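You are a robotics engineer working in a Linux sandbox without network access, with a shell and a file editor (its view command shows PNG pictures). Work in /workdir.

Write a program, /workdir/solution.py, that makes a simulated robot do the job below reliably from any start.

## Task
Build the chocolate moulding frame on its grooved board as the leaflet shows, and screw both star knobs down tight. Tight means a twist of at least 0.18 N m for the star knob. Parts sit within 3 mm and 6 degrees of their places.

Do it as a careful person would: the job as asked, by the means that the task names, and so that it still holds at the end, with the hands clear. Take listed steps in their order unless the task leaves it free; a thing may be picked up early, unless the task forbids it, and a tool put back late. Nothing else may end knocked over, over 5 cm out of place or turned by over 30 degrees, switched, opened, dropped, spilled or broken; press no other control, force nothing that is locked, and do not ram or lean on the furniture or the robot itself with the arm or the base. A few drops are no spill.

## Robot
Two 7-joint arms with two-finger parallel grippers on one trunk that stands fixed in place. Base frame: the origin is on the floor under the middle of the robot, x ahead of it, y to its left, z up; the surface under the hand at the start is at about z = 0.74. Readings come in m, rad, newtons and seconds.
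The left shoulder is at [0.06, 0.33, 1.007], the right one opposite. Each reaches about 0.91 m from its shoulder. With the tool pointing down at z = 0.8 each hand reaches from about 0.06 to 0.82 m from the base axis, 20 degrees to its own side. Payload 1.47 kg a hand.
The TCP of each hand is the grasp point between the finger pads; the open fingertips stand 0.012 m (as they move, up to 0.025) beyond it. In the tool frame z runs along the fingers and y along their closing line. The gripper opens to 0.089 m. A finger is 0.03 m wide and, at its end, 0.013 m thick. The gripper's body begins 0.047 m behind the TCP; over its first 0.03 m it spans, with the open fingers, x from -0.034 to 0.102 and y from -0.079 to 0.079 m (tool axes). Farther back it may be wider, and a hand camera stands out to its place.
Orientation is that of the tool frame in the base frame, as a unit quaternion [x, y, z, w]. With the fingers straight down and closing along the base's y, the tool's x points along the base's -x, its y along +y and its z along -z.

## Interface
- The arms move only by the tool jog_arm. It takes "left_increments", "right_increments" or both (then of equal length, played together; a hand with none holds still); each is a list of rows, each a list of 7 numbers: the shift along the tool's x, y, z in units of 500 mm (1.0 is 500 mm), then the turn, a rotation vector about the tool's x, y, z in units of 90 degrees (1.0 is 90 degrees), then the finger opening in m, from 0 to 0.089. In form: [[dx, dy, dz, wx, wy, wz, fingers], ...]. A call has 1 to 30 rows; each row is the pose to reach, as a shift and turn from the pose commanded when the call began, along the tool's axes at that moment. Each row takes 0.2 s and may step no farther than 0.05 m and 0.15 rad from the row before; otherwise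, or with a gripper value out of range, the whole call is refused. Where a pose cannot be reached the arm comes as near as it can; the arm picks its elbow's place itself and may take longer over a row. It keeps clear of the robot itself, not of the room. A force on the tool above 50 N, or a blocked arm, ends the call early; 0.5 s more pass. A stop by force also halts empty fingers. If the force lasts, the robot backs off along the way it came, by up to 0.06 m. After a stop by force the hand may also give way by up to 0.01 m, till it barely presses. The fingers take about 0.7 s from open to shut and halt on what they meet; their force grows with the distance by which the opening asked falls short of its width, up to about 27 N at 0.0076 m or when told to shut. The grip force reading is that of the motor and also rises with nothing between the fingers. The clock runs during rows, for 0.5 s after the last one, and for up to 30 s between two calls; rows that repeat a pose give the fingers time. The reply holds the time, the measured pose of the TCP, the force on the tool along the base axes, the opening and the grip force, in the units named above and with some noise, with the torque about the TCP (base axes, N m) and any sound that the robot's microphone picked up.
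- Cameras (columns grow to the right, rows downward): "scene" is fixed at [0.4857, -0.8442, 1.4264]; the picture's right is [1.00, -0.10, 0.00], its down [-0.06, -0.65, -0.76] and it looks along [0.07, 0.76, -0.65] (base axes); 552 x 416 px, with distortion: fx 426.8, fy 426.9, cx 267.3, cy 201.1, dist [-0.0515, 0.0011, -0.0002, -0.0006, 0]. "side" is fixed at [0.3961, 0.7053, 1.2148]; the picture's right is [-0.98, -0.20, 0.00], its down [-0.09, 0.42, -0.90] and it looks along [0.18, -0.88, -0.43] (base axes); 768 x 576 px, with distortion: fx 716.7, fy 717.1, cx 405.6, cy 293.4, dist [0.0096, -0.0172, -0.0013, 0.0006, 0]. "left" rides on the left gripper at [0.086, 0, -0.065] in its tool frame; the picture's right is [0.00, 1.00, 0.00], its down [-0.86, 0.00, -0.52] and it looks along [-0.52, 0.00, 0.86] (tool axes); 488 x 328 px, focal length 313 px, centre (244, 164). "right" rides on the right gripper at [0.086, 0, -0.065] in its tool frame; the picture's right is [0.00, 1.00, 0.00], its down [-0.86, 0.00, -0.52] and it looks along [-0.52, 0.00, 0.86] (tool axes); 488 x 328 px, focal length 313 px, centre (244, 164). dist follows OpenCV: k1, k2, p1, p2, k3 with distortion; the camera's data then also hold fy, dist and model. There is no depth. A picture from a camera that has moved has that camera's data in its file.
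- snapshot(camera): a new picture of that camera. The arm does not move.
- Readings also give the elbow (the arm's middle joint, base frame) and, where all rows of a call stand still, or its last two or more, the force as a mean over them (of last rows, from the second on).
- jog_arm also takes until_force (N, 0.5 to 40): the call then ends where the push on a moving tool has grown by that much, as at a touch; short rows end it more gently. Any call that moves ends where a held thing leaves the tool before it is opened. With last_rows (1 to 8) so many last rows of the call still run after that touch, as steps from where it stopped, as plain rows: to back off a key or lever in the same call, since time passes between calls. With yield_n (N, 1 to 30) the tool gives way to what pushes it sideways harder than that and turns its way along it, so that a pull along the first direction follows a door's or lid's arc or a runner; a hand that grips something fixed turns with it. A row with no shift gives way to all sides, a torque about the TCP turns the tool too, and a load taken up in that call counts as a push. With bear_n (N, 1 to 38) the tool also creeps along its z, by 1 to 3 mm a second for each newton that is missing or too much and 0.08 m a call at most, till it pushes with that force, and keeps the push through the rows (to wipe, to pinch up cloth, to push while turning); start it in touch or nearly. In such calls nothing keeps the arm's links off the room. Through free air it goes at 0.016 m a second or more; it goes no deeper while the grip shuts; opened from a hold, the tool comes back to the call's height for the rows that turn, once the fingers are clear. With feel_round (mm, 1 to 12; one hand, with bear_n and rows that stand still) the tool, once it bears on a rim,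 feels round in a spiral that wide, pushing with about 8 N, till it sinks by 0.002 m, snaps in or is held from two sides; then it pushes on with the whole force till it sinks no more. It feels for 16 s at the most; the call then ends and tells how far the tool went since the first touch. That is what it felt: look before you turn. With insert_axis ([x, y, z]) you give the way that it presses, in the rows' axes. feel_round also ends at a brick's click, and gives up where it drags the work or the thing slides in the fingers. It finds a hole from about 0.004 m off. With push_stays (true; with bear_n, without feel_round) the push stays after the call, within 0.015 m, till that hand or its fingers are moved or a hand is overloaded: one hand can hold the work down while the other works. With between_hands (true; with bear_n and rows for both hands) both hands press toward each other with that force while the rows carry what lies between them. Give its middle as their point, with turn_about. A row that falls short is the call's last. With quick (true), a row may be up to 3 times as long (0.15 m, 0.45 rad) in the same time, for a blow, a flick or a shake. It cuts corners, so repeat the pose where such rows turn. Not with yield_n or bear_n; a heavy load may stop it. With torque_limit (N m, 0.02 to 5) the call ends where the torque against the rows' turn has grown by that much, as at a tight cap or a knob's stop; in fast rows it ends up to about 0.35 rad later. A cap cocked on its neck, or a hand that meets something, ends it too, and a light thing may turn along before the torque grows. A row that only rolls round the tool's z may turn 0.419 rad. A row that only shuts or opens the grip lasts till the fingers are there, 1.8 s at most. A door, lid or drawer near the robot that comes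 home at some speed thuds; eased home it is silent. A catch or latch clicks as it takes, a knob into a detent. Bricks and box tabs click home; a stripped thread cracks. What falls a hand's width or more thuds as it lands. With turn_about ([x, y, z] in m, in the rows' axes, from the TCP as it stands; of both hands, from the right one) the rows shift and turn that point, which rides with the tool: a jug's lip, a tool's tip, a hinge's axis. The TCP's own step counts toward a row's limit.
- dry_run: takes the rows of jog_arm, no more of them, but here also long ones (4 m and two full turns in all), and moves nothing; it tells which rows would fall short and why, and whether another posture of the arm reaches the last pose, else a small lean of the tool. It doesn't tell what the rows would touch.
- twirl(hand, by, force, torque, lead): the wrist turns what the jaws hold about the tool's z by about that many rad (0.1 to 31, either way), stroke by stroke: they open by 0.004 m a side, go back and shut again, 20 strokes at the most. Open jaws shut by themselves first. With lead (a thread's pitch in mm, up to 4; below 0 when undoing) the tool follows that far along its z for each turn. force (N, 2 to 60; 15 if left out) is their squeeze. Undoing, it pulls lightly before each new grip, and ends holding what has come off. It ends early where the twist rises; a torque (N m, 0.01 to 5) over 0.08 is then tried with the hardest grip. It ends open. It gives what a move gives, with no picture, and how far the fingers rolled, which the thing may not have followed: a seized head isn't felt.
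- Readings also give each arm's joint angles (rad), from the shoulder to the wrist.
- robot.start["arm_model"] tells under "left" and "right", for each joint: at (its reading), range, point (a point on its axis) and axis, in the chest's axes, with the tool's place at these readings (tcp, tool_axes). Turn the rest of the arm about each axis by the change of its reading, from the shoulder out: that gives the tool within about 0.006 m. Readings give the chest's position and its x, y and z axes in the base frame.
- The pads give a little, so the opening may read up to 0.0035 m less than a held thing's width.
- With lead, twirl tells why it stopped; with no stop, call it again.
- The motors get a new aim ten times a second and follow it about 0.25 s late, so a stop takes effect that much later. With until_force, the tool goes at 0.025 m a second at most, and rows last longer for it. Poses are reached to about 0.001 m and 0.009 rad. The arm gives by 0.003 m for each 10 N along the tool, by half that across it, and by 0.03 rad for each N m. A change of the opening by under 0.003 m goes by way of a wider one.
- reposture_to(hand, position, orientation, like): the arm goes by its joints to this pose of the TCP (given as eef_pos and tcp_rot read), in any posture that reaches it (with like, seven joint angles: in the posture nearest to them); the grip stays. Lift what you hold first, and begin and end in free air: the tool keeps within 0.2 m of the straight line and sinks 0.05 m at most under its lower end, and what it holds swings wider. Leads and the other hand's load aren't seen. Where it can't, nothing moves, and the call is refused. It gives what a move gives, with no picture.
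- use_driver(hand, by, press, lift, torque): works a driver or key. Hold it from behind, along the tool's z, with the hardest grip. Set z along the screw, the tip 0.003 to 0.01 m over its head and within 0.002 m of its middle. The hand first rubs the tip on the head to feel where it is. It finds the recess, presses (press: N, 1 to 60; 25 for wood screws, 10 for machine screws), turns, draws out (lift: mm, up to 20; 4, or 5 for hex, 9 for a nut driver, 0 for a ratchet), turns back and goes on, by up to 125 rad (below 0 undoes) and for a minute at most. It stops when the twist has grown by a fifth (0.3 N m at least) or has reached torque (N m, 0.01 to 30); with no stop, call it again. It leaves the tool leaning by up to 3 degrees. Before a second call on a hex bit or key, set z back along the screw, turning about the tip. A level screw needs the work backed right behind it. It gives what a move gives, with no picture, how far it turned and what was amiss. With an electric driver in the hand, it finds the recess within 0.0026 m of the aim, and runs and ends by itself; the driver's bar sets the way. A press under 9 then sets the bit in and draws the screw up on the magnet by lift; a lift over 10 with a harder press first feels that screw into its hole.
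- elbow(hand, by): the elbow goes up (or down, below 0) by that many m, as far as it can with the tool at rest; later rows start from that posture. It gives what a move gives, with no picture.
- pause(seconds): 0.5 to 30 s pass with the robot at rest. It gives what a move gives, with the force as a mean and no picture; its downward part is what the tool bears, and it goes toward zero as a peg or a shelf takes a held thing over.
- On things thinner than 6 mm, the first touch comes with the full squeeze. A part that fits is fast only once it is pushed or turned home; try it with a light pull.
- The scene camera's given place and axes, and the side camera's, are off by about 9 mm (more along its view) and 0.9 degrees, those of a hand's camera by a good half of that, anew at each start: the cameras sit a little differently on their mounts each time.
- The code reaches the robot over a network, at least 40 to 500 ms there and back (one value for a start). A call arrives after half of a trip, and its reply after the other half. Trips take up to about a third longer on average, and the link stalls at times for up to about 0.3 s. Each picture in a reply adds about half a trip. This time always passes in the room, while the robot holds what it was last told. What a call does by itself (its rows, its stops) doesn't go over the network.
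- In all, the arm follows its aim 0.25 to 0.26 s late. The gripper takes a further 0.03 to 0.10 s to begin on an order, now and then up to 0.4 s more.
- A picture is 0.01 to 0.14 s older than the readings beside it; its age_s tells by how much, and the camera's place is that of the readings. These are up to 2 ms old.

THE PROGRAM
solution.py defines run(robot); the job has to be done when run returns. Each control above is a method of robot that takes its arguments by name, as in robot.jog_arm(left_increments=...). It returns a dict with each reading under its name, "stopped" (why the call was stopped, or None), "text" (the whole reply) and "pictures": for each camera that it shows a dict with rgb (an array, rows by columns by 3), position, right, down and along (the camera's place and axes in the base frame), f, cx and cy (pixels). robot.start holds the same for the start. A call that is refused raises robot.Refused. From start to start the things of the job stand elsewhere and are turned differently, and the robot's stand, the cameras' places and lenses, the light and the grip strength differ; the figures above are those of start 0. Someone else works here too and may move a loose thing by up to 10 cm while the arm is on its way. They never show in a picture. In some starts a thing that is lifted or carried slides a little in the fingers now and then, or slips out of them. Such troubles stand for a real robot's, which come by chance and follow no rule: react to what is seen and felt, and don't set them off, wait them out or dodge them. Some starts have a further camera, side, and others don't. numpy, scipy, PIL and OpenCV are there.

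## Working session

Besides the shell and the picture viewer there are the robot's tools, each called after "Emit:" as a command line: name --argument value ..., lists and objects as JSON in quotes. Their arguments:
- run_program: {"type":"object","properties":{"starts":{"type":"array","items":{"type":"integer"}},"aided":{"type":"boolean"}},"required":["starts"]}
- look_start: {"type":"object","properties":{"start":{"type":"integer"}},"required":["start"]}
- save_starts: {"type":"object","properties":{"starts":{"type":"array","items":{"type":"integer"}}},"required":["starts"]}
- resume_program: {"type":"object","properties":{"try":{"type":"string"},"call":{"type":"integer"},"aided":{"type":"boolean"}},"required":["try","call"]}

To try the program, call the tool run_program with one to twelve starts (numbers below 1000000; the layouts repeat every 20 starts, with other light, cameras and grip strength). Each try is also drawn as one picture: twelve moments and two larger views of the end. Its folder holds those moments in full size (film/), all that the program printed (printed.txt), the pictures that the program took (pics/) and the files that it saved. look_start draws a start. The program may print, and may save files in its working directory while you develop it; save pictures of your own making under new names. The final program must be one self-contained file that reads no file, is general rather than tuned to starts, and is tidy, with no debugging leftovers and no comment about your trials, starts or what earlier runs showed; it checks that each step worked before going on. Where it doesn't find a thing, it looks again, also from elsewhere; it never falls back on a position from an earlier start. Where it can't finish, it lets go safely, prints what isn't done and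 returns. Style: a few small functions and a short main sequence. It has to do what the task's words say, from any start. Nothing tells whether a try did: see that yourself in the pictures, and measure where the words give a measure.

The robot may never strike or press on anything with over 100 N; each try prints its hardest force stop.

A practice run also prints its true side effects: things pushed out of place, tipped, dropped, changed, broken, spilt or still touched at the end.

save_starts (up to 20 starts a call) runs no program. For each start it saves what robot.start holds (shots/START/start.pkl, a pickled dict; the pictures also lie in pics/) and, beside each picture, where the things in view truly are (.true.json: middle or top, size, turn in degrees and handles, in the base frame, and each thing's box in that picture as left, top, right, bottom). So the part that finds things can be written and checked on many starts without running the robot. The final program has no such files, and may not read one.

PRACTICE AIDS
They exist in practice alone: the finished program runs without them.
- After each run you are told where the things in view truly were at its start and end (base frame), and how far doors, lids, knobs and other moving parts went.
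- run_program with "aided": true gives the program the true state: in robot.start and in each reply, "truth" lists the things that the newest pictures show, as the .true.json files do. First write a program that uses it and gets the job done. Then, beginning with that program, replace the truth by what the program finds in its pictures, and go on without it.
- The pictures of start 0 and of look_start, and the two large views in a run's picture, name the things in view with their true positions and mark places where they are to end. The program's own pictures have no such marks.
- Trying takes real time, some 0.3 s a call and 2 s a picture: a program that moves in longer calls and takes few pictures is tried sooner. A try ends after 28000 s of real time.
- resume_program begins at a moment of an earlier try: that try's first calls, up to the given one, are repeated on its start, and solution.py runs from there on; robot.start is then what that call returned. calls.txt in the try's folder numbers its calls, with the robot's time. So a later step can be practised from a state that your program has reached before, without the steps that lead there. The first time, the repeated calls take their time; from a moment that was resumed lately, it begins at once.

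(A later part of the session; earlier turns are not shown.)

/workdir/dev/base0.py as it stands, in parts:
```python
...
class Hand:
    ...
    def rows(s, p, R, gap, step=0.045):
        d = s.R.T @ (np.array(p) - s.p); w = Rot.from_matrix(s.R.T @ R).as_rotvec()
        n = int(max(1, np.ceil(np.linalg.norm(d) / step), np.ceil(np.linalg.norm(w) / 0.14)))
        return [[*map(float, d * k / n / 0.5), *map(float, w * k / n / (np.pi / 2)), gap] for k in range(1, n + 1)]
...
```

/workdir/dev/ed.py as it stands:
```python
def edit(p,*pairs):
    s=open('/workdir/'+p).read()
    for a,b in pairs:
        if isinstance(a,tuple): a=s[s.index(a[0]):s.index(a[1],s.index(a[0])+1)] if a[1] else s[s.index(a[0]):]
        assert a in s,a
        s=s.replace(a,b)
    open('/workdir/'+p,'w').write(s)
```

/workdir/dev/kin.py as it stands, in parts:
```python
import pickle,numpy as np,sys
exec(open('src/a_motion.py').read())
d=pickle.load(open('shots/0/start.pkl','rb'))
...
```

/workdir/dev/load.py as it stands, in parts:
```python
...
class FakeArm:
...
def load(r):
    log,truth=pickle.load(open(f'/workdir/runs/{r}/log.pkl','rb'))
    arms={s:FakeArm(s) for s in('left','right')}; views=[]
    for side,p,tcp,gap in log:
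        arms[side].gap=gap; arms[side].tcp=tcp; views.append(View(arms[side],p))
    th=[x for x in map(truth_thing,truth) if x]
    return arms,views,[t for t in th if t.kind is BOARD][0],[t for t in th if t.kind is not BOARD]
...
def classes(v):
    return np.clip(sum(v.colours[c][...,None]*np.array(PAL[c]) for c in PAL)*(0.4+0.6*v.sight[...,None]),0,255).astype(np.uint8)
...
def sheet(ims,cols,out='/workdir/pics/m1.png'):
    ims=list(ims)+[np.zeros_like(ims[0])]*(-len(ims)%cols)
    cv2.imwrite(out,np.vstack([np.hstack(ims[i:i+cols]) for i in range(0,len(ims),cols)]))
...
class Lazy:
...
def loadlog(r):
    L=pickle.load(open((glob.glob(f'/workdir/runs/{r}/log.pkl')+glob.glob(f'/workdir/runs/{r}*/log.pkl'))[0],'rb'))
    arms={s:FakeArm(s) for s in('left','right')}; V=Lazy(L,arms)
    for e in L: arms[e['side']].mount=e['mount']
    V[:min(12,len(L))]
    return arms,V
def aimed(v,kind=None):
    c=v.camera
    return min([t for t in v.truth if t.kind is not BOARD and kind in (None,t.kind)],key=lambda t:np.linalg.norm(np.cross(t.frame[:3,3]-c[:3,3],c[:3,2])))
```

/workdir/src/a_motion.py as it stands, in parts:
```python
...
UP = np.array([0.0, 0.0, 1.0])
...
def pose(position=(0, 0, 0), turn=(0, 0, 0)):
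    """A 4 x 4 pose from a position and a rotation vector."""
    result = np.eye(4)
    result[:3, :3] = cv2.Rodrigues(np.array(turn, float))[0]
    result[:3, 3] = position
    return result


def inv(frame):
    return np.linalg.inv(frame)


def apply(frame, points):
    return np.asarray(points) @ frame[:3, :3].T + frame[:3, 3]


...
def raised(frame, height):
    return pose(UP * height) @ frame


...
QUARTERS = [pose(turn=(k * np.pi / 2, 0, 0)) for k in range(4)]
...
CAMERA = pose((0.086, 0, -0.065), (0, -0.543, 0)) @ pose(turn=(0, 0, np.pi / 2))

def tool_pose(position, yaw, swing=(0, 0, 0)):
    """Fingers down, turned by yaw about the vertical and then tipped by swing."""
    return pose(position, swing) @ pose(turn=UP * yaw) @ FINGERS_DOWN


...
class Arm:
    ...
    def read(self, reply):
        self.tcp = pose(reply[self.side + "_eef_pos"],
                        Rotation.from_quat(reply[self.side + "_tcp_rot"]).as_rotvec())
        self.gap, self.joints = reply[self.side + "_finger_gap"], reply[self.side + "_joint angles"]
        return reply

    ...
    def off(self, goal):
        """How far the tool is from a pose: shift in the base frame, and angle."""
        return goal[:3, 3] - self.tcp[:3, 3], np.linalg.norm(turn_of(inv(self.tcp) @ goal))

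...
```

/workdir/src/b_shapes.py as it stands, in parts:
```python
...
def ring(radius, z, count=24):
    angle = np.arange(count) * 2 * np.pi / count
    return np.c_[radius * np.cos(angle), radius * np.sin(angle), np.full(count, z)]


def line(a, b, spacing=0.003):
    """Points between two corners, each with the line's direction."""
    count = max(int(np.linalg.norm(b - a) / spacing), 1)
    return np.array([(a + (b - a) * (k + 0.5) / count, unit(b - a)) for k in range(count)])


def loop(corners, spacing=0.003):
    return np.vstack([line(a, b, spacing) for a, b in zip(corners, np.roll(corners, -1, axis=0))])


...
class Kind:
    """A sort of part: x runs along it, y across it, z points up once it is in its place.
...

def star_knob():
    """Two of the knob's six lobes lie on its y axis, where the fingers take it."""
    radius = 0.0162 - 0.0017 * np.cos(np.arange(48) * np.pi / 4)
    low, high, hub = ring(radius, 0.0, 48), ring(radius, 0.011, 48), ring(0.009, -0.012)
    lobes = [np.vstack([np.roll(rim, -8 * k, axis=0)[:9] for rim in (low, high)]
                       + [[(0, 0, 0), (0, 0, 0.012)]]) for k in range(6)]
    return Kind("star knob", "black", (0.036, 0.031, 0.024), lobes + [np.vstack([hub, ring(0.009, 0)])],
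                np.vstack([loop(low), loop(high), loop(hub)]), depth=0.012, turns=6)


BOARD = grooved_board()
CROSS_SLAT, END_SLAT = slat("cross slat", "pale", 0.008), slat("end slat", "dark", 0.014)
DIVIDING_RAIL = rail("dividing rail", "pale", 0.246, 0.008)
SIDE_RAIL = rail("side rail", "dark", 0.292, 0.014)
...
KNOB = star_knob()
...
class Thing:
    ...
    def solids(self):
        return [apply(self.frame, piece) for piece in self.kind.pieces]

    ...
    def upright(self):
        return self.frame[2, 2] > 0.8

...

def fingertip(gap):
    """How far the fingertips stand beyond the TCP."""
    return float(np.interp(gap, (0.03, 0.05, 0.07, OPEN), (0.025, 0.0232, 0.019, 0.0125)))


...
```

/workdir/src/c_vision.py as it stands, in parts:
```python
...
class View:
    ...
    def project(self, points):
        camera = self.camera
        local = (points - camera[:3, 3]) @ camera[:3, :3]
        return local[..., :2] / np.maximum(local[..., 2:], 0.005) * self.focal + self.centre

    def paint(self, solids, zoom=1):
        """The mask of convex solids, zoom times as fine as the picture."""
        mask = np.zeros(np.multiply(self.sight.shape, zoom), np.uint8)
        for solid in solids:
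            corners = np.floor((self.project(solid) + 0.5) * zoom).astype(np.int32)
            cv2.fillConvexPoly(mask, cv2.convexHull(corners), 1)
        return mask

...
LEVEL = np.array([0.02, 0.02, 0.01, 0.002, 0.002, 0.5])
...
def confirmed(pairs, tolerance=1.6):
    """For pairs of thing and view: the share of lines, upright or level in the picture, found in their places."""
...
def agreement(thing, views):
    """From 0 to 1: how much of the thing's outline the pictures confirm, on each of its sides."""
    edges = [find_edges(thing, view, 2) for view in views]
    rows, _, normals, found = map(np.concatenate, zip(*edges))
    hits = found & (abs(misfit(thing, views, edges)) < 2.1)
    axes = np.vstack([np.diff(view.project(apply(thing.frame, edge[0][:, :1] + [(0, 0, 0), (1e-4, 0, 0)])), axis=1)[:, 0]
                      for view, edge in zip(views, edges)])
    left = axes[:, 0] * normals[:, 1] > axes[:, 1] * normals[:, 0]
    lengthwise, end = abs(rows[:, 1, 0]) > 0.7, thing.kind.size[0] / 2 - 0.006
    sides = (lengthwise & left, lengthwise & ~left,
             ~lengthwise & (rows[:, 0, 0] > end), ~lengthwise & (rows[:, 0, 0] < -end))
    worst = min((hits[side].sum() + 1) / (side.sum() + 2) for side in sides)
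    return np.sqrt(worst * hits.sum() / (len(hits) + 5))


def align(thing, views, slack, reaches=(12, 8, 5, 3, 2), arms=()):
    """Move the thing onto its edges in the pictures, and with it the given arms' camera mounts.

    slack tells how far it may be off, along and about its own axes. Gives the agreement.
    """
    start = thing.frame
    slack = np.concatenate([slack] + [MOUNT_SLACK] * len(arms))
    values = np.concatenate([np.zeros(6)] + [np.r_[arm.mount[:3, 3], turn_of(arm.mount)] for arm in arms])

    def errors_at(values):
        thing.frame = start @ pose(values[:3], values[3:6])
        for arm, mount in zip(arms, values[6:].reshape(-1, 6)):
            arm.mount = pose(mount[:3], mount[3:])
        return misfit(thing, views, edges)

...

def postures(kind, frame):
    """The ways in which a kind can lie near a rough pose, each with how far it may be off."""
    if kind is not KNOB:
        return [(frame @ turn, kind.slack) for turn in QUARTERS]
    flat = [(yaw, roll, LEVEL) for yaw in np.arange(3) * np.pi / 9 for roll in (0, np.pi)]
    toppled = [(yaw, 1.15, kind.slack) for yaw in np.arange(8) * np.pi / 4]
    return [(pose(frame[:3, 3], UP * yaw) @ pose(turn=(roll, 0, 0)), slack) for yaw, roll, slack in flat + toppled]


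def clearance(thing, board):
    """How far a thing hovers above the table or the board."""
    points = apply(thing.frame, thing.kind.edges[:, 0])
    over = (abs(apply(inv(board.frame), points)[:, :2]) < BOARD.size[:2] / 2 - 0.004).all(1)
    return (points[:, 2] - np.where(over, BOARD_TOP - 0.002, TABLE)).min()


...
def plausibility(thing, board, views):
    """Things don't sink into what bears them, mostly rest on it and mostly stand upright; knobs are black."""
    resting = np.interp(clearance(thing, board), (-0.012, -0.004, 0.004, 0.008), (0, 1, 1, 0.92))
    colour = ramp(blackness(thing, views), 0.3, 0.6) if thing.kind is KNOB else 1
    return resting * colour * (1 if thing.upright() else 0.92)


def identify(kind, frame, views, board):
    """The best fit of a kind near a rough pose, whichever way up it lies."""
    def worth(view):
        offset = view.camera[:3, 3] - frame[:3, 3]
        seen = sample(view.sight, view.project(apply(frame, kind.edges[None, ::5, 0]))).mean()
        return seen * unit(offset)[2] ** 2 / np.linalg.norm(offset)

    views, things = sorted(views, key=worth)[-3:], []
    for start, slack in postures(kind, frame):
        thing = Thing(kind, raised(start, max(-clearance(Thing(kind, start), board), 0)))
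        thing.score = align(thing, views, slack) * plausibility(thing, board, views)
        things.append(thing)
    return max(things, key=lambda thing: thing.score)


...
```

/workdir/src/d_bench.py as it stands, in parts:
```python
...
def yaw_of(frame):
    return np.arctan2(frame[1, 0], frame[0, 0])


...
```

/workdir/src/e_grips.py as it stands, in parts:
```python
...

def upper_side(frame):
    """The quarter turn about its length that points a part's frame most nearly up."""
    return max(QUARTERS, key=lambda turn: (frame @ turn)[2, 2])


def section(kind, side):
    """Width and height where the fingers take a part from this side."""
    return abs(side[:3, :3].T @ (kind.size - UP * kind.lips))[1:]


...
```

View /workdir/pics/m1.png

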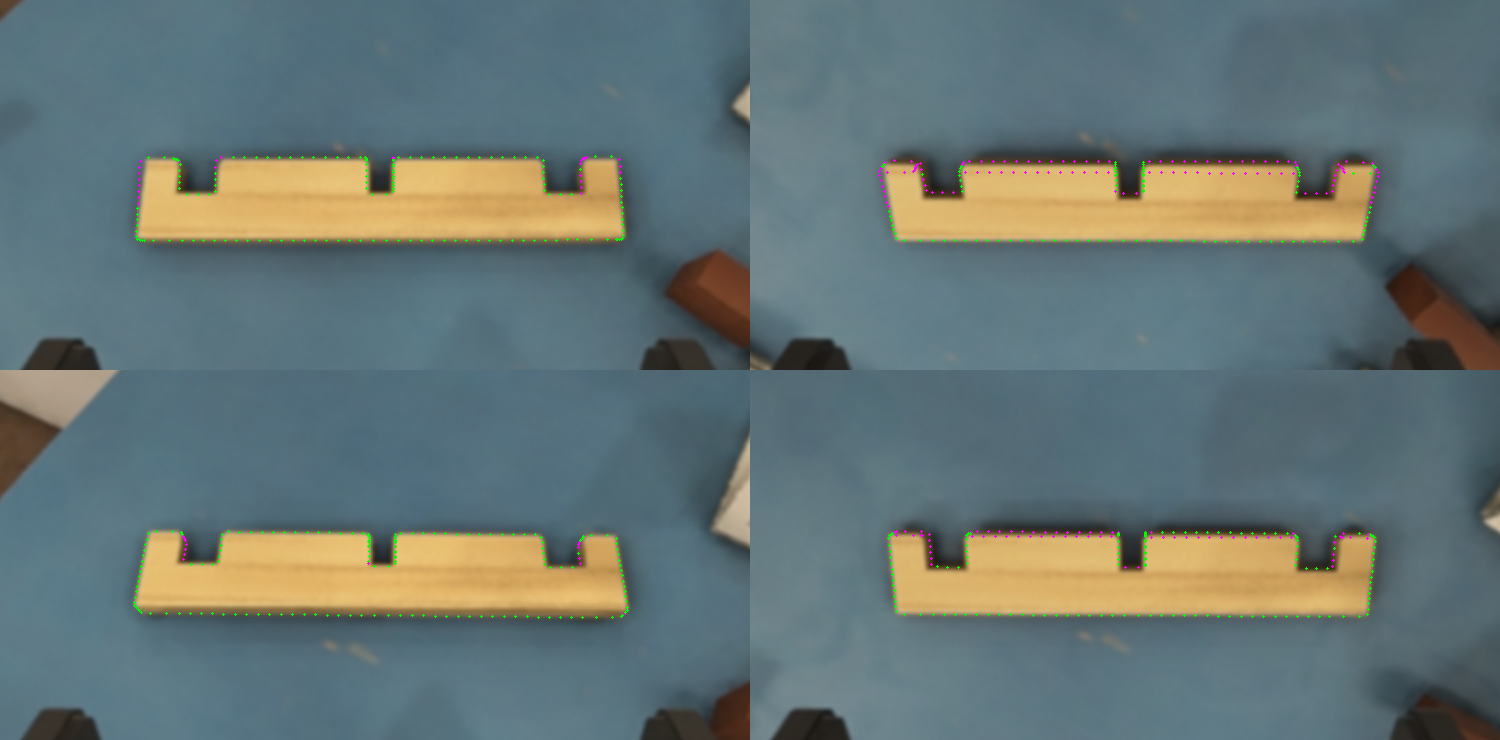

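```bash
cd /workdir; export OMP_NUM_THREADS=1 OPENBLAS_NUM_THREADS=1; cat > dev/mkknob.py <<'E'
# collect close view pairs of knobs with truth
exec(open('dev/load.py').read())
out=[]
for r in ['018_start2','018_start3','018_start6','018_start14','017_start2','017_start11','017_start12','017_start15','018_start24','018_start29','018_start36','015_start25']:
    arms,V=loadlog(r); i=0; b=[t for v in V[:12] for t in v.truth if t.kind is BOARD][0]
    while i<len(V)-1:
        e=V.L[i]
        if 'around' not in e['why']: i+=1; continue
        c=e['tcp']@CAMERA; c2=V.L[i+1]['tcp']@CAMERA; s=0.19+0.25*0.036; p=c[:3,3]+s*c[:3,2]
        k=[t for t in e['truth'] if t['name']=='star knob' and np.linalg.norm(t['centre']-p)<0.03]
        if k and np.linalg.norm(p-c2[:3,3]-s*c2[:3,2])<0.012:
            out.append(dict(run=r,i=i,truth=k[0],aim=p,board=b.frame,L=V.L[i:i+2],mount=arms[e['side']].mount,tint=np.median(arms[e['side']].tints,axis=0)))
        i+=2
    del V
pickle.dump(out,open('dev/knobs.pkl','wb')); print([(o['run'][4:],o['truth']['tilt']) for o in out])
E
python3 dev/mkknob.py; cat >> dev/load.py <<'E'
def knobdata():
    for o in pickle.load(open('/workdir/dev/knobs.pkl','rb')):
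        a=FakeArm(o['L'][0]['side']); a.mount=o['mount']; a.tints=[o['tint']]*9
        o['views']=Lazy(o['L'],{a.side:a})[:]; o['b']=Thing(BOARD,o['board']); yield o
E
cat > dev/t21.py <<'E'
exec(open('dev/load.py').read())
ims=[]
for o in knobdata():
    if o['truth']['tilt']!=90 or len(ims)>=36: continue
    for v in o['views']:
        q=v.project(np.array(o['truth']['centre'])).astype(int); S=4
        raw=cv2.resize(np.clip(v.rgb[...,::-1]*1.7,0,255).astype(np.uint8),None,fx=S,fy=S,interpolation=cv2.INTER_CUBIC)
        for im in (raw,cv2.resize(classes(v),None,fx=S,fy=S))[:2 if len(ims)<12 else 1]:
            ims.append(cv2.resize(im[(q[1]-45)*S:(q[1]+45)*S,(q[0]-45)*S:(q[0]+45)*S],(220,220),interpolation=cv2.INTER_AREA))
sheet(ims,6)
E
python3 dev/t21.py
```

```text
[('start2', 0), ('start2', 64), ('start2', 180), ('start2', 180), ('start2', 90), ('start2', 90), ('start2', 0), ('start2', 0), ('start2', 90), ('start2', 90), ('start2', 90), ('start2', 90), ('start3', 0), ('start3', 63), ('start3', 63), ('start3', 0), ('start3', 64), ('start3', 180), ('start3', 90), ('start3', 90), ('start6', 0), ('start6', 180), ('start6', 180), ('start6', 90), ('start6', 90), ('start6', 0), ('start6', 0), ('start6', 0), ('start6', 64), ('start6', 64), ('start6', 64), ('start6', 64), ('start6', 64), ('start14', 0), ('start14', 90), ('start14', 90), ('start14', 90), ('start14', 90), ('start14', 90), ('start2', 0), ('start2', 64), ('start11', 0), ('start11', 63), ('start12', 0), ('start12', 0), ('start12', 0), ('start12', 0), ('start15', 0), ('start15', 0), ('start15', 0), ('start15', 0), ('start24', 0), ('start24', 0), ('start24', 0), ('start24', 0), ('start29', 0), ('start29', 0), ('start29', 0), ('start29', 0), ('start36', 0), ('start36', 0), ('start36', 0), ('start36', 0), ('start36',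 0), ('start36', 0), ('start25', 0), ('start25', 0), ('start25', 0), ('start25', 0)]
```

View /workdir/pics/m1.png

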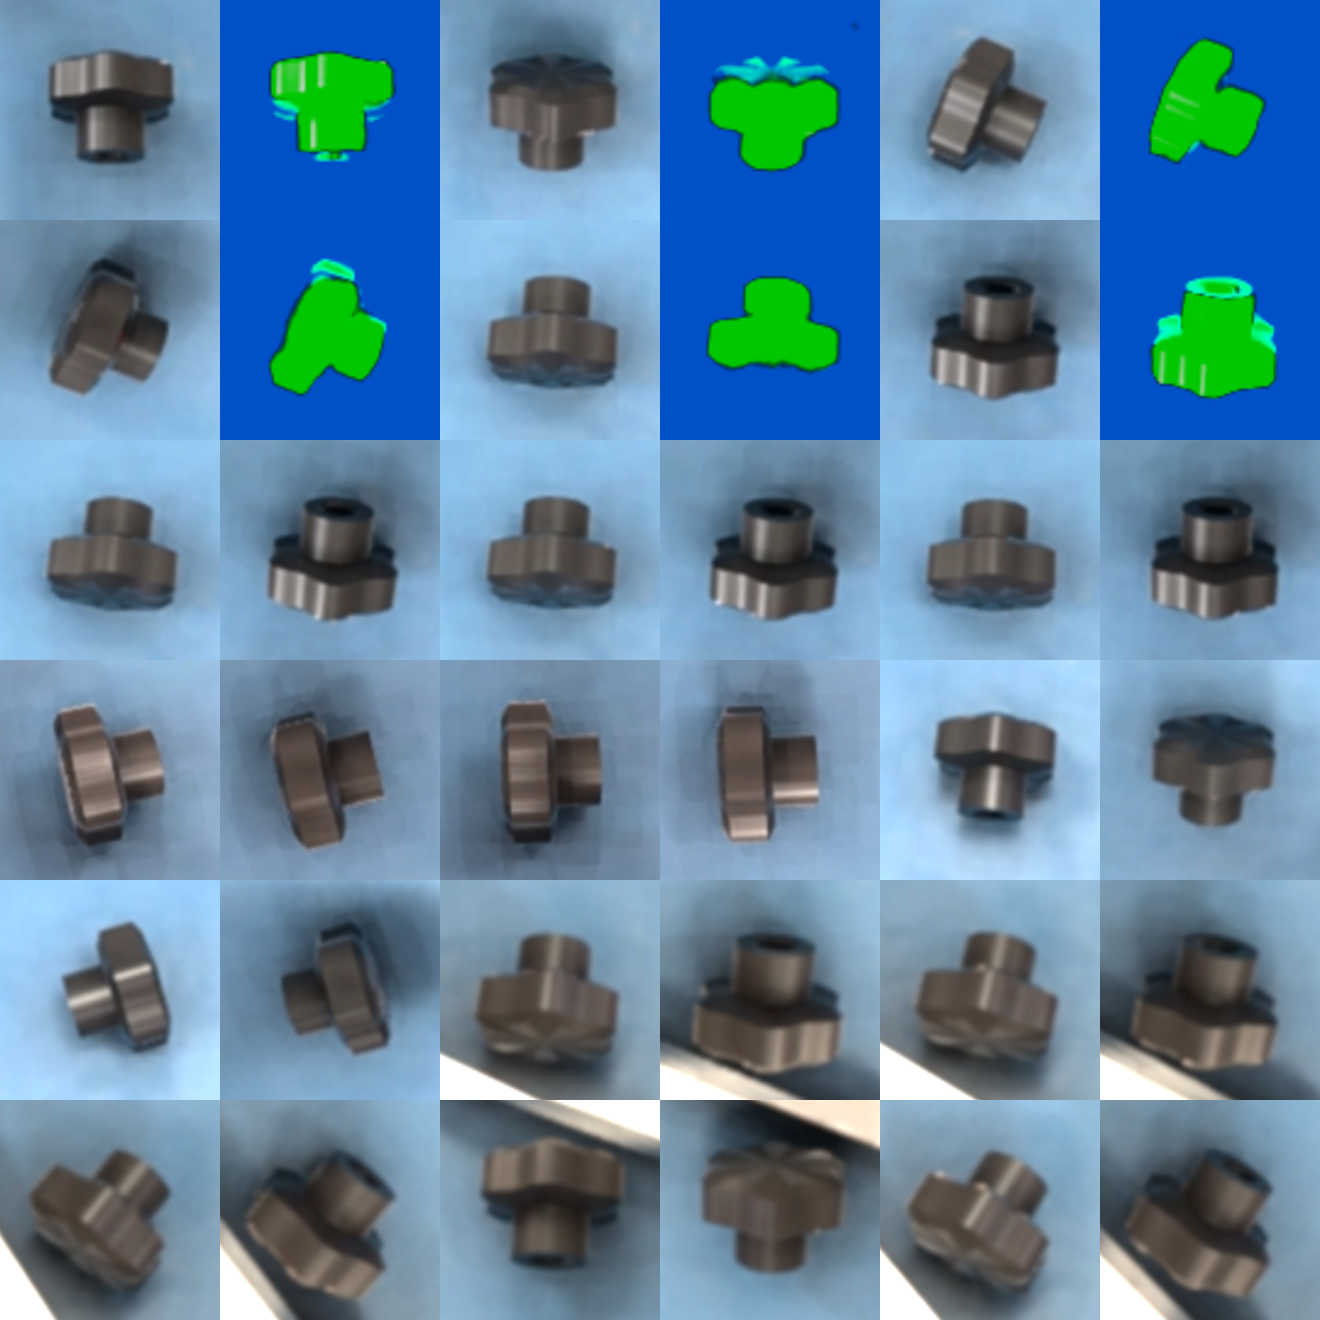

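```bash
cd /workdir; export OMP_NUM_THREADS=1 OPENBLAS_NUM_THREADS=1; python3 - <<'E'
exec(open('dev/ed.py').read())
edit('src/c_vision.py',
('''def align(thing, views, slack, reaches=(12, 8, 5, 3, 2), arms=()):
    """Move the thing onto its edges in the pictures, and with it the given arms' camera mounts.

    slack tells how far it may be off, along and about its own axes. Gives the agreement.
    """
    start = thing.frame
''','''def align(thing, views, slack, reaches=(12, 8, 5, 3, 2), arms=(), roll=np.eye(4)):
    """Move the thing onto its edges in the pictures, and with it the given arms' camera mounts.

    slack tells how far it may be off, along and about the axes that it had before roll. Gives the agreement.
    """
    start = thing.frame @ inv(roll)
'''),
('thing.frame = start @ pose(values[:3], values[3:6])\n','thing.frame = start @ pose(values[:3], values[3:6]) @ roll\n'),
(('def postures(kind, frame):','def clearance('),'''def postures(kind, frame):
    """The ways in which a kind can lie near a rough pose: a level frame, a roll, and how far they may be off."""
    if kind is not KNOB:
        level = frame @ upper_side(frame)
        return [(level, roll, kind.slack) for roll in QUARTERS]
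    flat, toppled = product(np.arange(3) * np.pi / 9, (0, np.pi)), product(np.arange(8) * np.pi / 4, (1.11, np.pi / 2))
    return [(pose(frame[:3, 3], UP * yaw), pose(turn=(roll, 0, 0)), LEVEL) for yaw, roll in (*flat, *toppled)]


'''),
('''    for start, slack in postures(kind, frame):
        thing = Thing(kind, raised(start, max(-clearance(Thing(kind, start), board), 0)))
        thing.score = align(thing, views, slack) * plausibility(thing, board, views)
''','''    for level, roll, slack in postures(kind, frame):
        thing = Thing(kind, level @ roll)
        thing.frame = raised(thing.frame, max(-clearance(thing, board), 0))
        thing.score = align(thing, views, slack, roll=roll) * plausibility(thing, board, views)
'''))
edit('src/e_grips.py',(('def upper_side(frame):','def section('),''))
edit('src/a_motion.py',('def tool_pose(','''def upper_side(frame):
    """The quarter turn about its length that points a part's frame most nearly up."""
    return max(QUARTERS, key=lambda turn: (frame @ turn)[2, 2])


def tool_pose('''))
E
cat dev/ed.py; grep -n "def clearance" -B3 src/c_vision.py; grep -n "def section" -B4 src/e_grips.py
cat > dev/t22.py <<'E'
exec(open('dev/load.py').read())
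exec(open('/tmp/var.py').read())
R={}
for o in knobdata():
    t=o['truth']; t0=time.time()
    u=identify(KNOB,pose(o['aim']),o['views'],o['b'])
    tilt=np.degrees(np.arccos(np.clip(u.frame[2,2],-1,1))); e=(u.frame[:3,3]-t['centre'])*1000
    bad=abs(tilt-t['tilt'])>5 or np.abs(e).max()>2
    R.setdefault(round(t['tilt']/30),[]).append(f"{u.score:.2f}"+(f"<{o['run'][4:]} {tilt:.0f} {np.round(e).astype(int)}>" if bad else ''))
for k in sorted(R): print(k*30,' '.join(R[k]))
print(time.time()-t0)
E
echo > /tmp/var.py; python3 dev/t22.py
```

```text
def edit(p,*pairs):
    s=open('/workdir/'+p).read()
    for a,b in pairs:
        if isinstance(a,tuple): a=s[s.index(a[0]):s.index(a[1],s.index(a[0])+1)] if a[1] else s[s.index(a[0]):]
        assert a in s,a
        s=s.replace(a,b)
    open('/workdir/'+p,'w').write(s)
248-    return [(pose(frame[:3, 3], UP * yaw), pose(turn=(roll, 0, 0)), LEVEL) for yaw, roll in (*flat, *toppled)]
249-
250-
251:def clearance(thing, board):
7-LEANS = sorted(np.arange(-7, 8) * 0.06, key=abs)
8-PITCHES = (0, 0.15, -0.15, 0.3, -0.3, 0.45, 0.6)
9-
10-
11:def section(kind, side):
0 0.95 0.92 0.91 0.94 0.90 0.93 0.91 0.94 0.94 0.84 0.93 0.84 0.88 0.72 0.86 0.79 0.95 0.76 0.95 0.75 0.93 0.84 0.89 0.70 0.94 0.83 0.89 0.84 0.94 0.75 0.92 0.74 0.85 0.77 0.95 0.79 0.90 0.76
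60 0.60 0.85 0.80 0.55 0.55 0.78 0.79 0.66 0.72 0.57 0.57
90 0.68<start2 64 [0 1 5]> 0.80 0.56 0.56 0.56 0.57 0.85<start3 90 [0 1 2]> 0.76<start3 90 [0 1 4]> 0.65 0.77 0.56<start14 180 [-1  7  0]> 0.61 0.68 0.60<start14 64 [-1  4 -3]> 0.65
180 0.88 0.87 0.87 0.88 0.87
0.6958527565002441
```

```bash
cd /workdir; export OMP_NUM_THREADS=1 OPENBLAS_NUM_THREADS=1; cat > /tmp/v1.py <<'E'
_c=Thing.coloured
def coloured(self):
    if self.kind is KNOB and abs(self.frame[2,2])<0.8:
        return [apply(self.frame,p[p[:,:2]@self.frame[2,:2]>-CUT]) for p in self.kind.pieces]
    return _c(self)
Thing.coloured=coloured
CUT=0.003
E
cat > /tmp/v2.py <<'E'
def axial(pts,z0,z1): return np.vstack([line(np.r_[p[:2],z0],np.r_[p[:2],z1],0.002) for p in pts])
radius = 0.0162 - 0.0017 * np.cos(np.arange(48) * np.pi / 4)
KNOB.edges=np.vstack([KNOB.edges,axial(ring(radius,0,48)[4::8],0,0.011),axial(ring(0.009,0,12),-0.012,0)])
E
(cp /tmp/v1.py /tmp/var.py; python3 dev/t22.py; cp /tmp/v2.py /tmp/var.py; python3 dev/t22.py;  cat /tmp/v1.py /tmp/v2.py > /tmp/var.py; python3 dev/t22.py)
```

```text
0 0.95 0.92 0.91 0.94 0.90 0.93 0.91 0.94 0.94 0.84 0.93 0.84 0.88 0.72 0.86 0.79 0.95 0.76 0.95 0.75 0.93 0.84 0.89 0.70 0.94 0.83 0.89 0.84 0.94 0.75 0.92 0.74 0.85 0.77 0.95 0.79 0.90 0.76
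60 0.62 0.83 0.76 0.62 0.74 0.61<start6 180 [-1  2  1]> 0.61<start6 180 [0 2 1]> 0.61<start6 180 [-1  2  2]> 0.60<start6 180 [0 2 1]> 0.63 0.62
90 0.77 0.82 0.84 0.79 0.76 0.79 0.82<start3 90 [0 0 2]> 0.74<start3 90 [-1  1  4]> 0.72 0.80 0.77 0.69 0.56<start14 0 [-1  6 -2]> 0.73 0.60<start14 0 [-1  4 -3]>
180 0.88 0.87 0.87 0.88 0.87
0.7839846611022949
0 0.94 0.96 0.92 0.94 0.90 0.93 0.92 0.91 0.94 0.85 0.94 0.84 0.90 0.74 0.87 0.79 0.92 0.76 0.94 0.77 0.94 0.82 0.89 0.71 0.94 0.83 0.87 0.87 0.96 0.74 0.92 0.74 0.84 0.78 0.96 0.80 0.94 0.76
60 0.61 0.87 0.84 0.59 0.53<start6 180 [-1  6  2]> 0.76 0.80 0.75 0.75 0.61 0.56
90 0.73 0.80 0.57 0.58 0.57 0.55 0.85 0.80 0.69 0.78 0.59<start14 64 [-1  5 -2]> 0.63 0.72 0.63 0.71
180 0.89 0.88 0.87 0.89 0.89
0.8125612735748291
0 0.94 0.96 0.92 0.94 0.90 0.93 0.92 0.91 0.94 0.85 0.94 0.84 0.90 0.74 0.87 0.79 0.92 0.76 0.94 0.77 0.94 0.82 0.89 0.71 0.94 0.83 0.87 0.87 0.96 0.74 0.92 0.74 0.84 0.78 0.96 0.80 0.94 0.76
60 0.63 0.86 0.78 0.62 0.80 0.53<start6 180 [-1  2  2]> 0.57<start6 180 [0 2 1]> 0.57<start6 180 [-1  2  2]> 0.50<start6 180 [0 1 1]> 0.51 0.63
90 0.69 0.83 0.84 0.79 0.79 0.78 0.85 0.82 0.75 0.82 0.71 0.65 0.80 0.75 0.78
180 0.89 0.88 0.87 0.89 0.89
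0.7027432918548584
```

```bash
cd /workdir; export OMP_NUM_THREADS=1 OPENBLAS_NUM_THREADS=1; cat > dev/t23.py <<'E'
exec(open('dev/load.py').read())
exec(open(sys.argv[1]).read())
D=[]
for o in knobdata():
    t=o['truth']; vs=o['views']; rows=[]
    for level,roll,slack in postures(KNOB,pose(o['aim'])):
        u=Thing(KNOB,level@roll); u.frame=raised(u.frame,max(-clearance(u,o['b']),0)); a=align(u,vs,slack,roll=roll)
        tilt=np.degrees(np.arccos(np.clip(u.frame[2,2],-1,1))); e=(u.frame[:3,3]-t['centre'])*1000
        s=np.zeros(4)
        for v in vs:
            full=v.paint(u.solids()); col=v.paint(u.coloured()); band=cv2.dilate(full,np.ones((15,15)))-full; k=v.colours['black']*v.sight
            s+=[(k*col).sum(),(col*v.sight).sum(),(k*(full-col.clip(0,full))).sum(),(k*band).sum()]
        rows.append([abs(tilt-t['tilt'])<5 and np.abs(e).max()<3,tilt,a,confirmed([(u,v) for v in vs]),clearance(u,o['b']),*s,np.abs(e).max()])
    D.append((o['run'],t['tilt'],np.array(rows)))
pickle.dump(D,open(sys.argv[1]+'.pkl','wb'))
E
cat /tmp/v1.py /tmp/v2.py > /tmp/v3.py; python3 dev/t23.py /tmp/v2.py & python3 dev/t23.py /tmp/v3.py; wait
cat > dev/t24.py <<'E'
import pickle,numpy as np
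for f in ('/tmp/v2.py.pkl','/tmp/v3.py.pkl'):
  D=pickle.load(open(f,'rb'))
  for name,g in dict(agree=lambda a,c,i:a,iou=lambda a,c,i:i,ai=lambda a,c,i:np.sqrt(a*i),ai2=lambda a,c,i:(a*i*i)**(1/3),ci=lambda a,c,i:np.sqrt(c*i),ai4=lambda a,c,i:(a*i**4)**.2).items():
    M=[];B=[]
    for run,tilt,R in D:
        ok,tl,a,c,cl,hit,col,amb,spill,e=R.T
        iou=(hit+amb)/(col+amb+spill); s=g(a,c,iou)*np.interp(cl,(-0.012,-0.004,0.004,0.008),(0,1,1,0.92))
        good=s[ok>0].max() if ok.any() else 0; M.append(good/s[(abs(tl-tilt)>30)].max()); B.append((good,ok[s.argmax()]))
    B=np.array(B); print(f[5:7],name,'margins',np.sort(M)[:7].round(2),'low',np.sort(B[:,0])[:4].round(2),'wrong',(B[:,1]==0).sum())
E
python3 dev/t24.py
```

```text
v2 agree margins [0.   0.97 0.99 0.99 0.99 1.   1.  ] low [0.   0.57 0.6  0.61] wrong 7
v2 iou margins [0. 1. 1. 1. 1. 1. 1.] low [0.   0.69 0.71 0.72] wrong 6
v2 ai margins [0.   0.99 0.99 1.   1.   1.   1.  ] low [0.   0.66 0.67 0.67] wrong 5
v2 ai2 margins [0.   0.99 1.   1.   1.   1.   1.  ] low [0.   0.68 0.69 0.69] wrong 5
v2 ci margins [0.   0.99 0.99 1.   1.   1.   1.  ] low [0.   0.69 0.74 0.75] wrong 9
v2 ai4 margins [0. 1. 1. 1. 1. 1. 1.] low [0.   0.7  0.71 0.71] wrong 6
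v3 agree margins [0.74 0.75 0.79 0.85 0.97 0.99 0.99] low [0.4  0.46 0.46 0.53] wrong 9
v3 iou margins [1. 1. 1. 1. 1. 1. 1.] low [0.69 0.71 0.73 0.73] wrong 4
v3 ai margins [0.92 0.93 0.96 0.99 0.99 0.99 1.  ] low [0.58 0.63 0.63 0.68] wrong 8
v3 ai2 margins [0.99 0.99 1.   1.   1.   1.   1.  ] low [0.66 0.69 0.7  0.73] wrong 5
v3 ci margins [0.99 0.99 1.   1.   1.   1.   1.  ] low [0.74 0.75 0.75 0.75] wrong 8
v3 ai4 margins [1. 1. 1. 1. 1. 1. 1.] low [0.72 0.72 0.73 0.73] wrong 5
```

```bash
cd /workdir; export OMP_NUM_THREADS=1 OPENBLAS_NUM_THREADS=1; cat > dev/t24.py <<'E'
import pickle,numpy as np
for f in ('/tmp/v2.py.pkl','/tmp/v3.py.pkl'):
  D=pickle.load(open(f,'rb'))
  for name,g in dict(agree=lambda a,c,i:a,iou=lambda a,c,i:i,ai=lambda a,c,i:np.sqrt(a*i),ai2=lambda a,c,i:(a*i*i)**(1/3),ci=lambda a,c,i:np.sqrt(c*i),c=lambda a,c,i:c,ci2=lambda a,c,i:(c*i*i)**(1/3)).items():
    M=[];B=[];W=[]
    for run,tilt,R in D:
        ok,tl,a,c,cl,hit,col,amb,spill,e=R.T
        iou=(hit+amb)/(col+amb+spill); s=g(a,c,iou)*np.interp(cl,(-0.012,-0.004,0.004,0.008),(0,1,1,0.92))*np.where(tl<30,1,0.92)
        good=s[abs(tl-tilt)<5].max(); M.append(good/s[(abs(tl-tilt)>10)].max()); B.append(good); k=s.argmax()
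        if not ok[k]: W.append(f"{tilt}>{tl[k]:.0f}:{e[k]:.0f}")
    print(f[5:7],name,'margins',np.sort(M)[:7].round(2),'low',np.sort(B)[:3].round(2),W)
E
python3 dev/t24.py
```

```text
v2 agree margins [0.83 0.99 1.04 1.05 1.06 1.08 1.08] low [0.49 0.52 0.55] ['64>180:6', '90>64:5']
v2 iou margins [0.95 0.99 1.   1.01 1.03 1.04 1.05] low [0.66 0.66 0.67] ['64>90:2', '90>180:7', '90>0:7']
v2 ai margins [0.89 1.04 1.07 1.07 1.07 1.08 1.08] low [0.57 0.61 0.61] ['90>64:5']
v2 ai2 margins [0.91 1.03 1.07 1.08 1.08 1.08 1.08] low [0.61 0.63 0.64] ['90>64:5']
v2 ci margins [0.81 1.06 1.08 1.08 1.08 1.09 1.09] low [0.48 0.64 0.69] ['90>64:5']
v2 c margins [0.7  1.07 1.07 1.08 1.08 1.08 1.08] low [0.35 0.61 0.64] ['90>64:5']
v2 ci2 margins [0.84 1.04 1.08 1.08 1.08 1.09 1.09] low [0.53 0.64 0.68] ['90>64:5']
v3 agree margins [0.74 0.76 0.79 0.85 1.05 1.08 1.08] low [0.37 0.42 0.43] ['64>180:2', '64>180:2', '64>180:2', '64>180:1']
v3 iou margins [1.02 1.02 1.03 1.04 1.05 1.06 1.07] low [0.69 0.71 0.72] []
v3 ai margins [0.92 0.93 0.96 0.99 1.05 1.07 1.08] low [0.54 0.58 0.58] ['64>180:2', '64>180:2', '64>180:2', '64>180:1']
v3 ai2 margins [0.99 1.   1.03 1.04 1.05 1.08 1.08] low [0.61 0.64 0.64] ['64>180:1']
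v3 ci margins [1.08 1.08 1.08 1.09 1.09 1.09 1.09] low [0.7  0.71 0.72] []
v3 c margins [1.07 1.07 1.08 1.08 1.08 1.08 1.09] low [0.65 0.66 0.68] []
v3 ci2 margins [1.07 1.08 1.08 1.08 1.08 1.09 1.09] low [0.72 0.72 0.73] []
```

```bash
cd /workdir; export OMP_NUM_THREADS=1 OPENBLAS_NUM_THREADS=1; python3 - <<'E'
exec(open('dev/ed.py').read())
edit('src/b_shapes.py',
(('def star_knob():','BOARD = grooved'),'''def star_knob():
    """Two of the knob's six lobes lie on its y axis, where the fingers take it."""
    radius = 0.0162 - 0.0017 * np.cos(np.arange(48) * np.pi / 4)
    low, high = ring(radius, 0.0, 48), ring(radius, 0.011, 48)
    foot, neck = ring(0.009, -0.012), ring(0.009, 0.0)
    lobes = [np.vstack([np.roll(rim, -8 * k, axis=0)[:9] for rim in (low, high)] + [(0, 0, 0), (0, 0, 0.012)])
             for k in range(6)]
    flanks = [line(a, b, 0.002) for a, b in (*zip(low[4::8], high[4::8]), *zip(foot[::2], neck[::2]))]
    return Kind("star knob", "black", (0.036, 0.031, 0.024), lobes + [np.vstack([foot, neck])],
                np.vstack([loop(low), loop(high), loop(foot), *flanks]), depth=0.012, turns=6)


'''),
(('    def coloured(self):','def fingertip('),'''    def coloured(self):
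        """What shows the thing's own colour: the steep faces of metal and of fallen parts are dark or mirror."""
        up = self.frame[2, :3]
        if self.kind is KNOB and abs(up[2]) < 0.8:
            return [apply(self.frame, piece[piece[:, :2] @ up[:2] > -0.003]) for piece in self.kind.pieces]
        if self.kind.colour != "metal" and abs(up[1]) < 0.9:
            return self.solids()
        axis = np.argmax(abs(up))
        heights = [piece[:, axis] * up[axis] for piece in self.kind.pieces]
        return [solid[h > h.mean()] for solid, h in zip(self.solids(), heights)]


'''))
edit('src/c_vision.py',
('''    """From 0 to 1: how much of the thing's outline the pictures confirm, on each of its sides."""
''','''    """From 0 to 1: how much of the thing's outline the pictures confirm, on each side of a long one."""
    if thing.kind is KNOB:
        return confirmed([(thing, view) for view in views])
'''))
E
echo > /tmp/var.py; python3 dev/t22.py; cat > dev/t25.py <<'E'
# lying long parts in close view pairs
exec(open('dev/load.py').read())
for r in sys.argv[1:]:
    arms,V=loadlog(r); i=0; b=[t for v in V[:12] for t in v.truth if t.kind is BOARD][0]
    while i<len(V)-1:
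        if 'around' not in V.L[i]['why']: i+=1; continue
        vs=V[i:i+2]; t=aimed(vs[0]); i+=2
        if t.kind is KNOB or t.upright(): continue
        u=identify(t.kind,pose(t.frame[:3,3]+(0.002,-0.002,0.003),UP*yaw_of(t.frame)),vs,b); print(r,t.kind.name,round(u.score,2),u.frame[2,:3],t.frame[2,:3],(u.frame-t.frame)[:3,3]*1000)
E
ls runs/*/log.pkl | tr '\n' ' '; python3 dev/t25.py 018_start30 015_start1 015_start19 017_start2 013_start19 013_start1; cat dev/t11.py
```

```text
0 0.85 0.96 0.84 0.85 0.88 0.86 0.93 0.85 0.88 0.82 0.86 0.80 0.85 0.78 0.87 0.79 0.97 0.76 0.91 0.78 0.90 0.80 0.83 0.78 0.86 0.82 0.84 0.83 0.91 0.76 0.96 0.76 0.83 0.79 0.98 0.80 0.96 0.79
60 0.85 0.88 0.82 0.81 0.80 0.80 0.78 0.77 0.76 0.84 0.86
90 0.70 0.84 0.83 0.83 0.82 0.79 0.85 0.81 0.75 0.78 0.66 0.65 0.76 0.68 0.73
180 0.91 0.90 0.85 0.88 0.90
0.72182297706604
runs/002_start4/log.pkl runs/003_start4/log.pkl runs/006_start15/log.pkl runs/006_start4/log.pkl runs/007_start1/log.pkl runs/007_start13/log.pkl runs/007_start17/log.pkl runs/007_start3/log.pkl runs/010_start6/log.pkl runs/011_start0/log.pkl runs/011_start4/log.pkl runs/011_start6/log.pkl runs/012_start0/log.pkl runs/012_start1/log.pkl runs/012_start10/log.pkl runs/012_start3/log.pkl runs/013_start1/log.pkl runs/013_start10/log.pkl runs/013_start17/log.pkl runs/013_start19/log.pkl runs/013_start9/log.pkl runs/014_start17/log.pkl runs/014_start3/log.pkl runs/015_start1/log.pkl runs/015_start19/log.pkl runs/015_start20/log.pkl runs/015_start23/log.pkl runs/015_start25/log.pkl runs/015_start37/log.pkl runs/016_start17/log.pkl runs/017_start11/log.pkl runs/017_start12/log.pkl runs/017_start13/log.pkl runs/017_start14/log.pkl runs/017_start15/log.pkl runs/017_start2/log.pkl runs/017_start7/log.pkl runs/017_start8/log.pkl runs/018_start14/log.pkl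 runs/018_start2/log.pkl runs/018_start24/log.pkl runs/018_start29/log.pkl runs/018_start3/log.pkl runs/018_start30/log.pkl runs/018_start36/log.pkl runs/018_start6/log.pkl 018_start30 cross slat 0.9 [0.   1.   0.01] [0. 1. 0.] [-0.32  0.48  0.24]
018_start30 cross slat 0.9 [-0.  1.  0.] [0. 1. 0.] [0.36 0.61 0.32]
018_start30 cross slat 0.9 [ 0.  1. -0.] [0. 1. 0.] [ 0.42  0.63 -0.44]
018_start30 cross slat 0.88 [0. 1. 0.] [0. 1. 0.] [ 0.5  -0.12  0.18]
018_start30 cross slat 0.88 [-0.  1.  0.] [0. 1. 0.] [-0.26  0.21  0.23]
015_start1 side rail 0.88 [ 0.  1. -0.] [0. 1. 0.] [-0.21 -0.02 -0.3 ]
015_start1 side rail 0.88 [ 0.    1.   -0.01] [0. 1. 0.] [-0.29  0.83 -0.01]
013_start1 side rail 0.9 [0.   1.   0.01] [0. 1. 0.] [ 0.25  0.13 -0.86]
013_start1 side rail 0.88 [ 0.  1. -0.] [0. 1. 0.] [ 0.9   0.36 -0.98]
013_start1 side rail 0.86 [-0.    1.    0.02] [0. 1. 0.] [ 0.26  0.09 -0.39]
013_start1 side rail 0.85 [0.   1.   0.01] [0. 1. 0.] [ 0.85  0.33 -0.25]
# replay all surveys' detection against the truth (first survey of each log, or all with 'a')
exec(open('/workdir/dev/load.py').read())
for r in sys.argv[2:]:
    arms,V=loadlog(r); idx=[i for i,e in enumerate(V.L) if 'sweep' in e['why']]
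    for k in (range(0,len(idx) if 'a' in sys.argv[1] else 1,12) if 'l' not in sys.argv[1] else range(len(idx)-36,len(idx),12)):
        ov=[V[i] for i in idx[k:k+12]]; th={}
        for v in ov:
            for t in v.truth: th[(t.kind.name,*np.round(t.frame[:3,3]*100))]=t
        th=list(th.values()); b=[t for t in th if t.kind is BOARD][0]
        seated=[t for t in th if t.kind is not BOARD and t.frame[2,3]>0.775 and not (t.kind is KNOB and t.frame[2,3]<0.81)]; loose=[t for t in th if t.kind is not BOARD and t not in seated]
        t0=time.time(); found=detect(dict.fromkeys(t.kind for t in loose),[v.without([s for t in seated for s in t.solids()]) for v in ov],b); out=[]
        for u in found:
            m=[t for t in loose if t.kind is u.kind and distance(t.frame,u.frame)<0.015]
            if m: loose.remove(m[0])
            out.append(f"{''.join(w[0] for w in u.kind.name.split())}{u.score:.2f}"+(('' if u.upright()==m[0].upright() else '!POSTURE') if m else '!F')+(str(np.round(u.frame[2,2:]*[1,1000],1)) if u.kind is KNOB else ''))
        print(r,idx[k],' '.join(out),'MISSED' if loose else '',*[t.kind.name for t in loose],'%.0fs'%(time.time()-t0))
```

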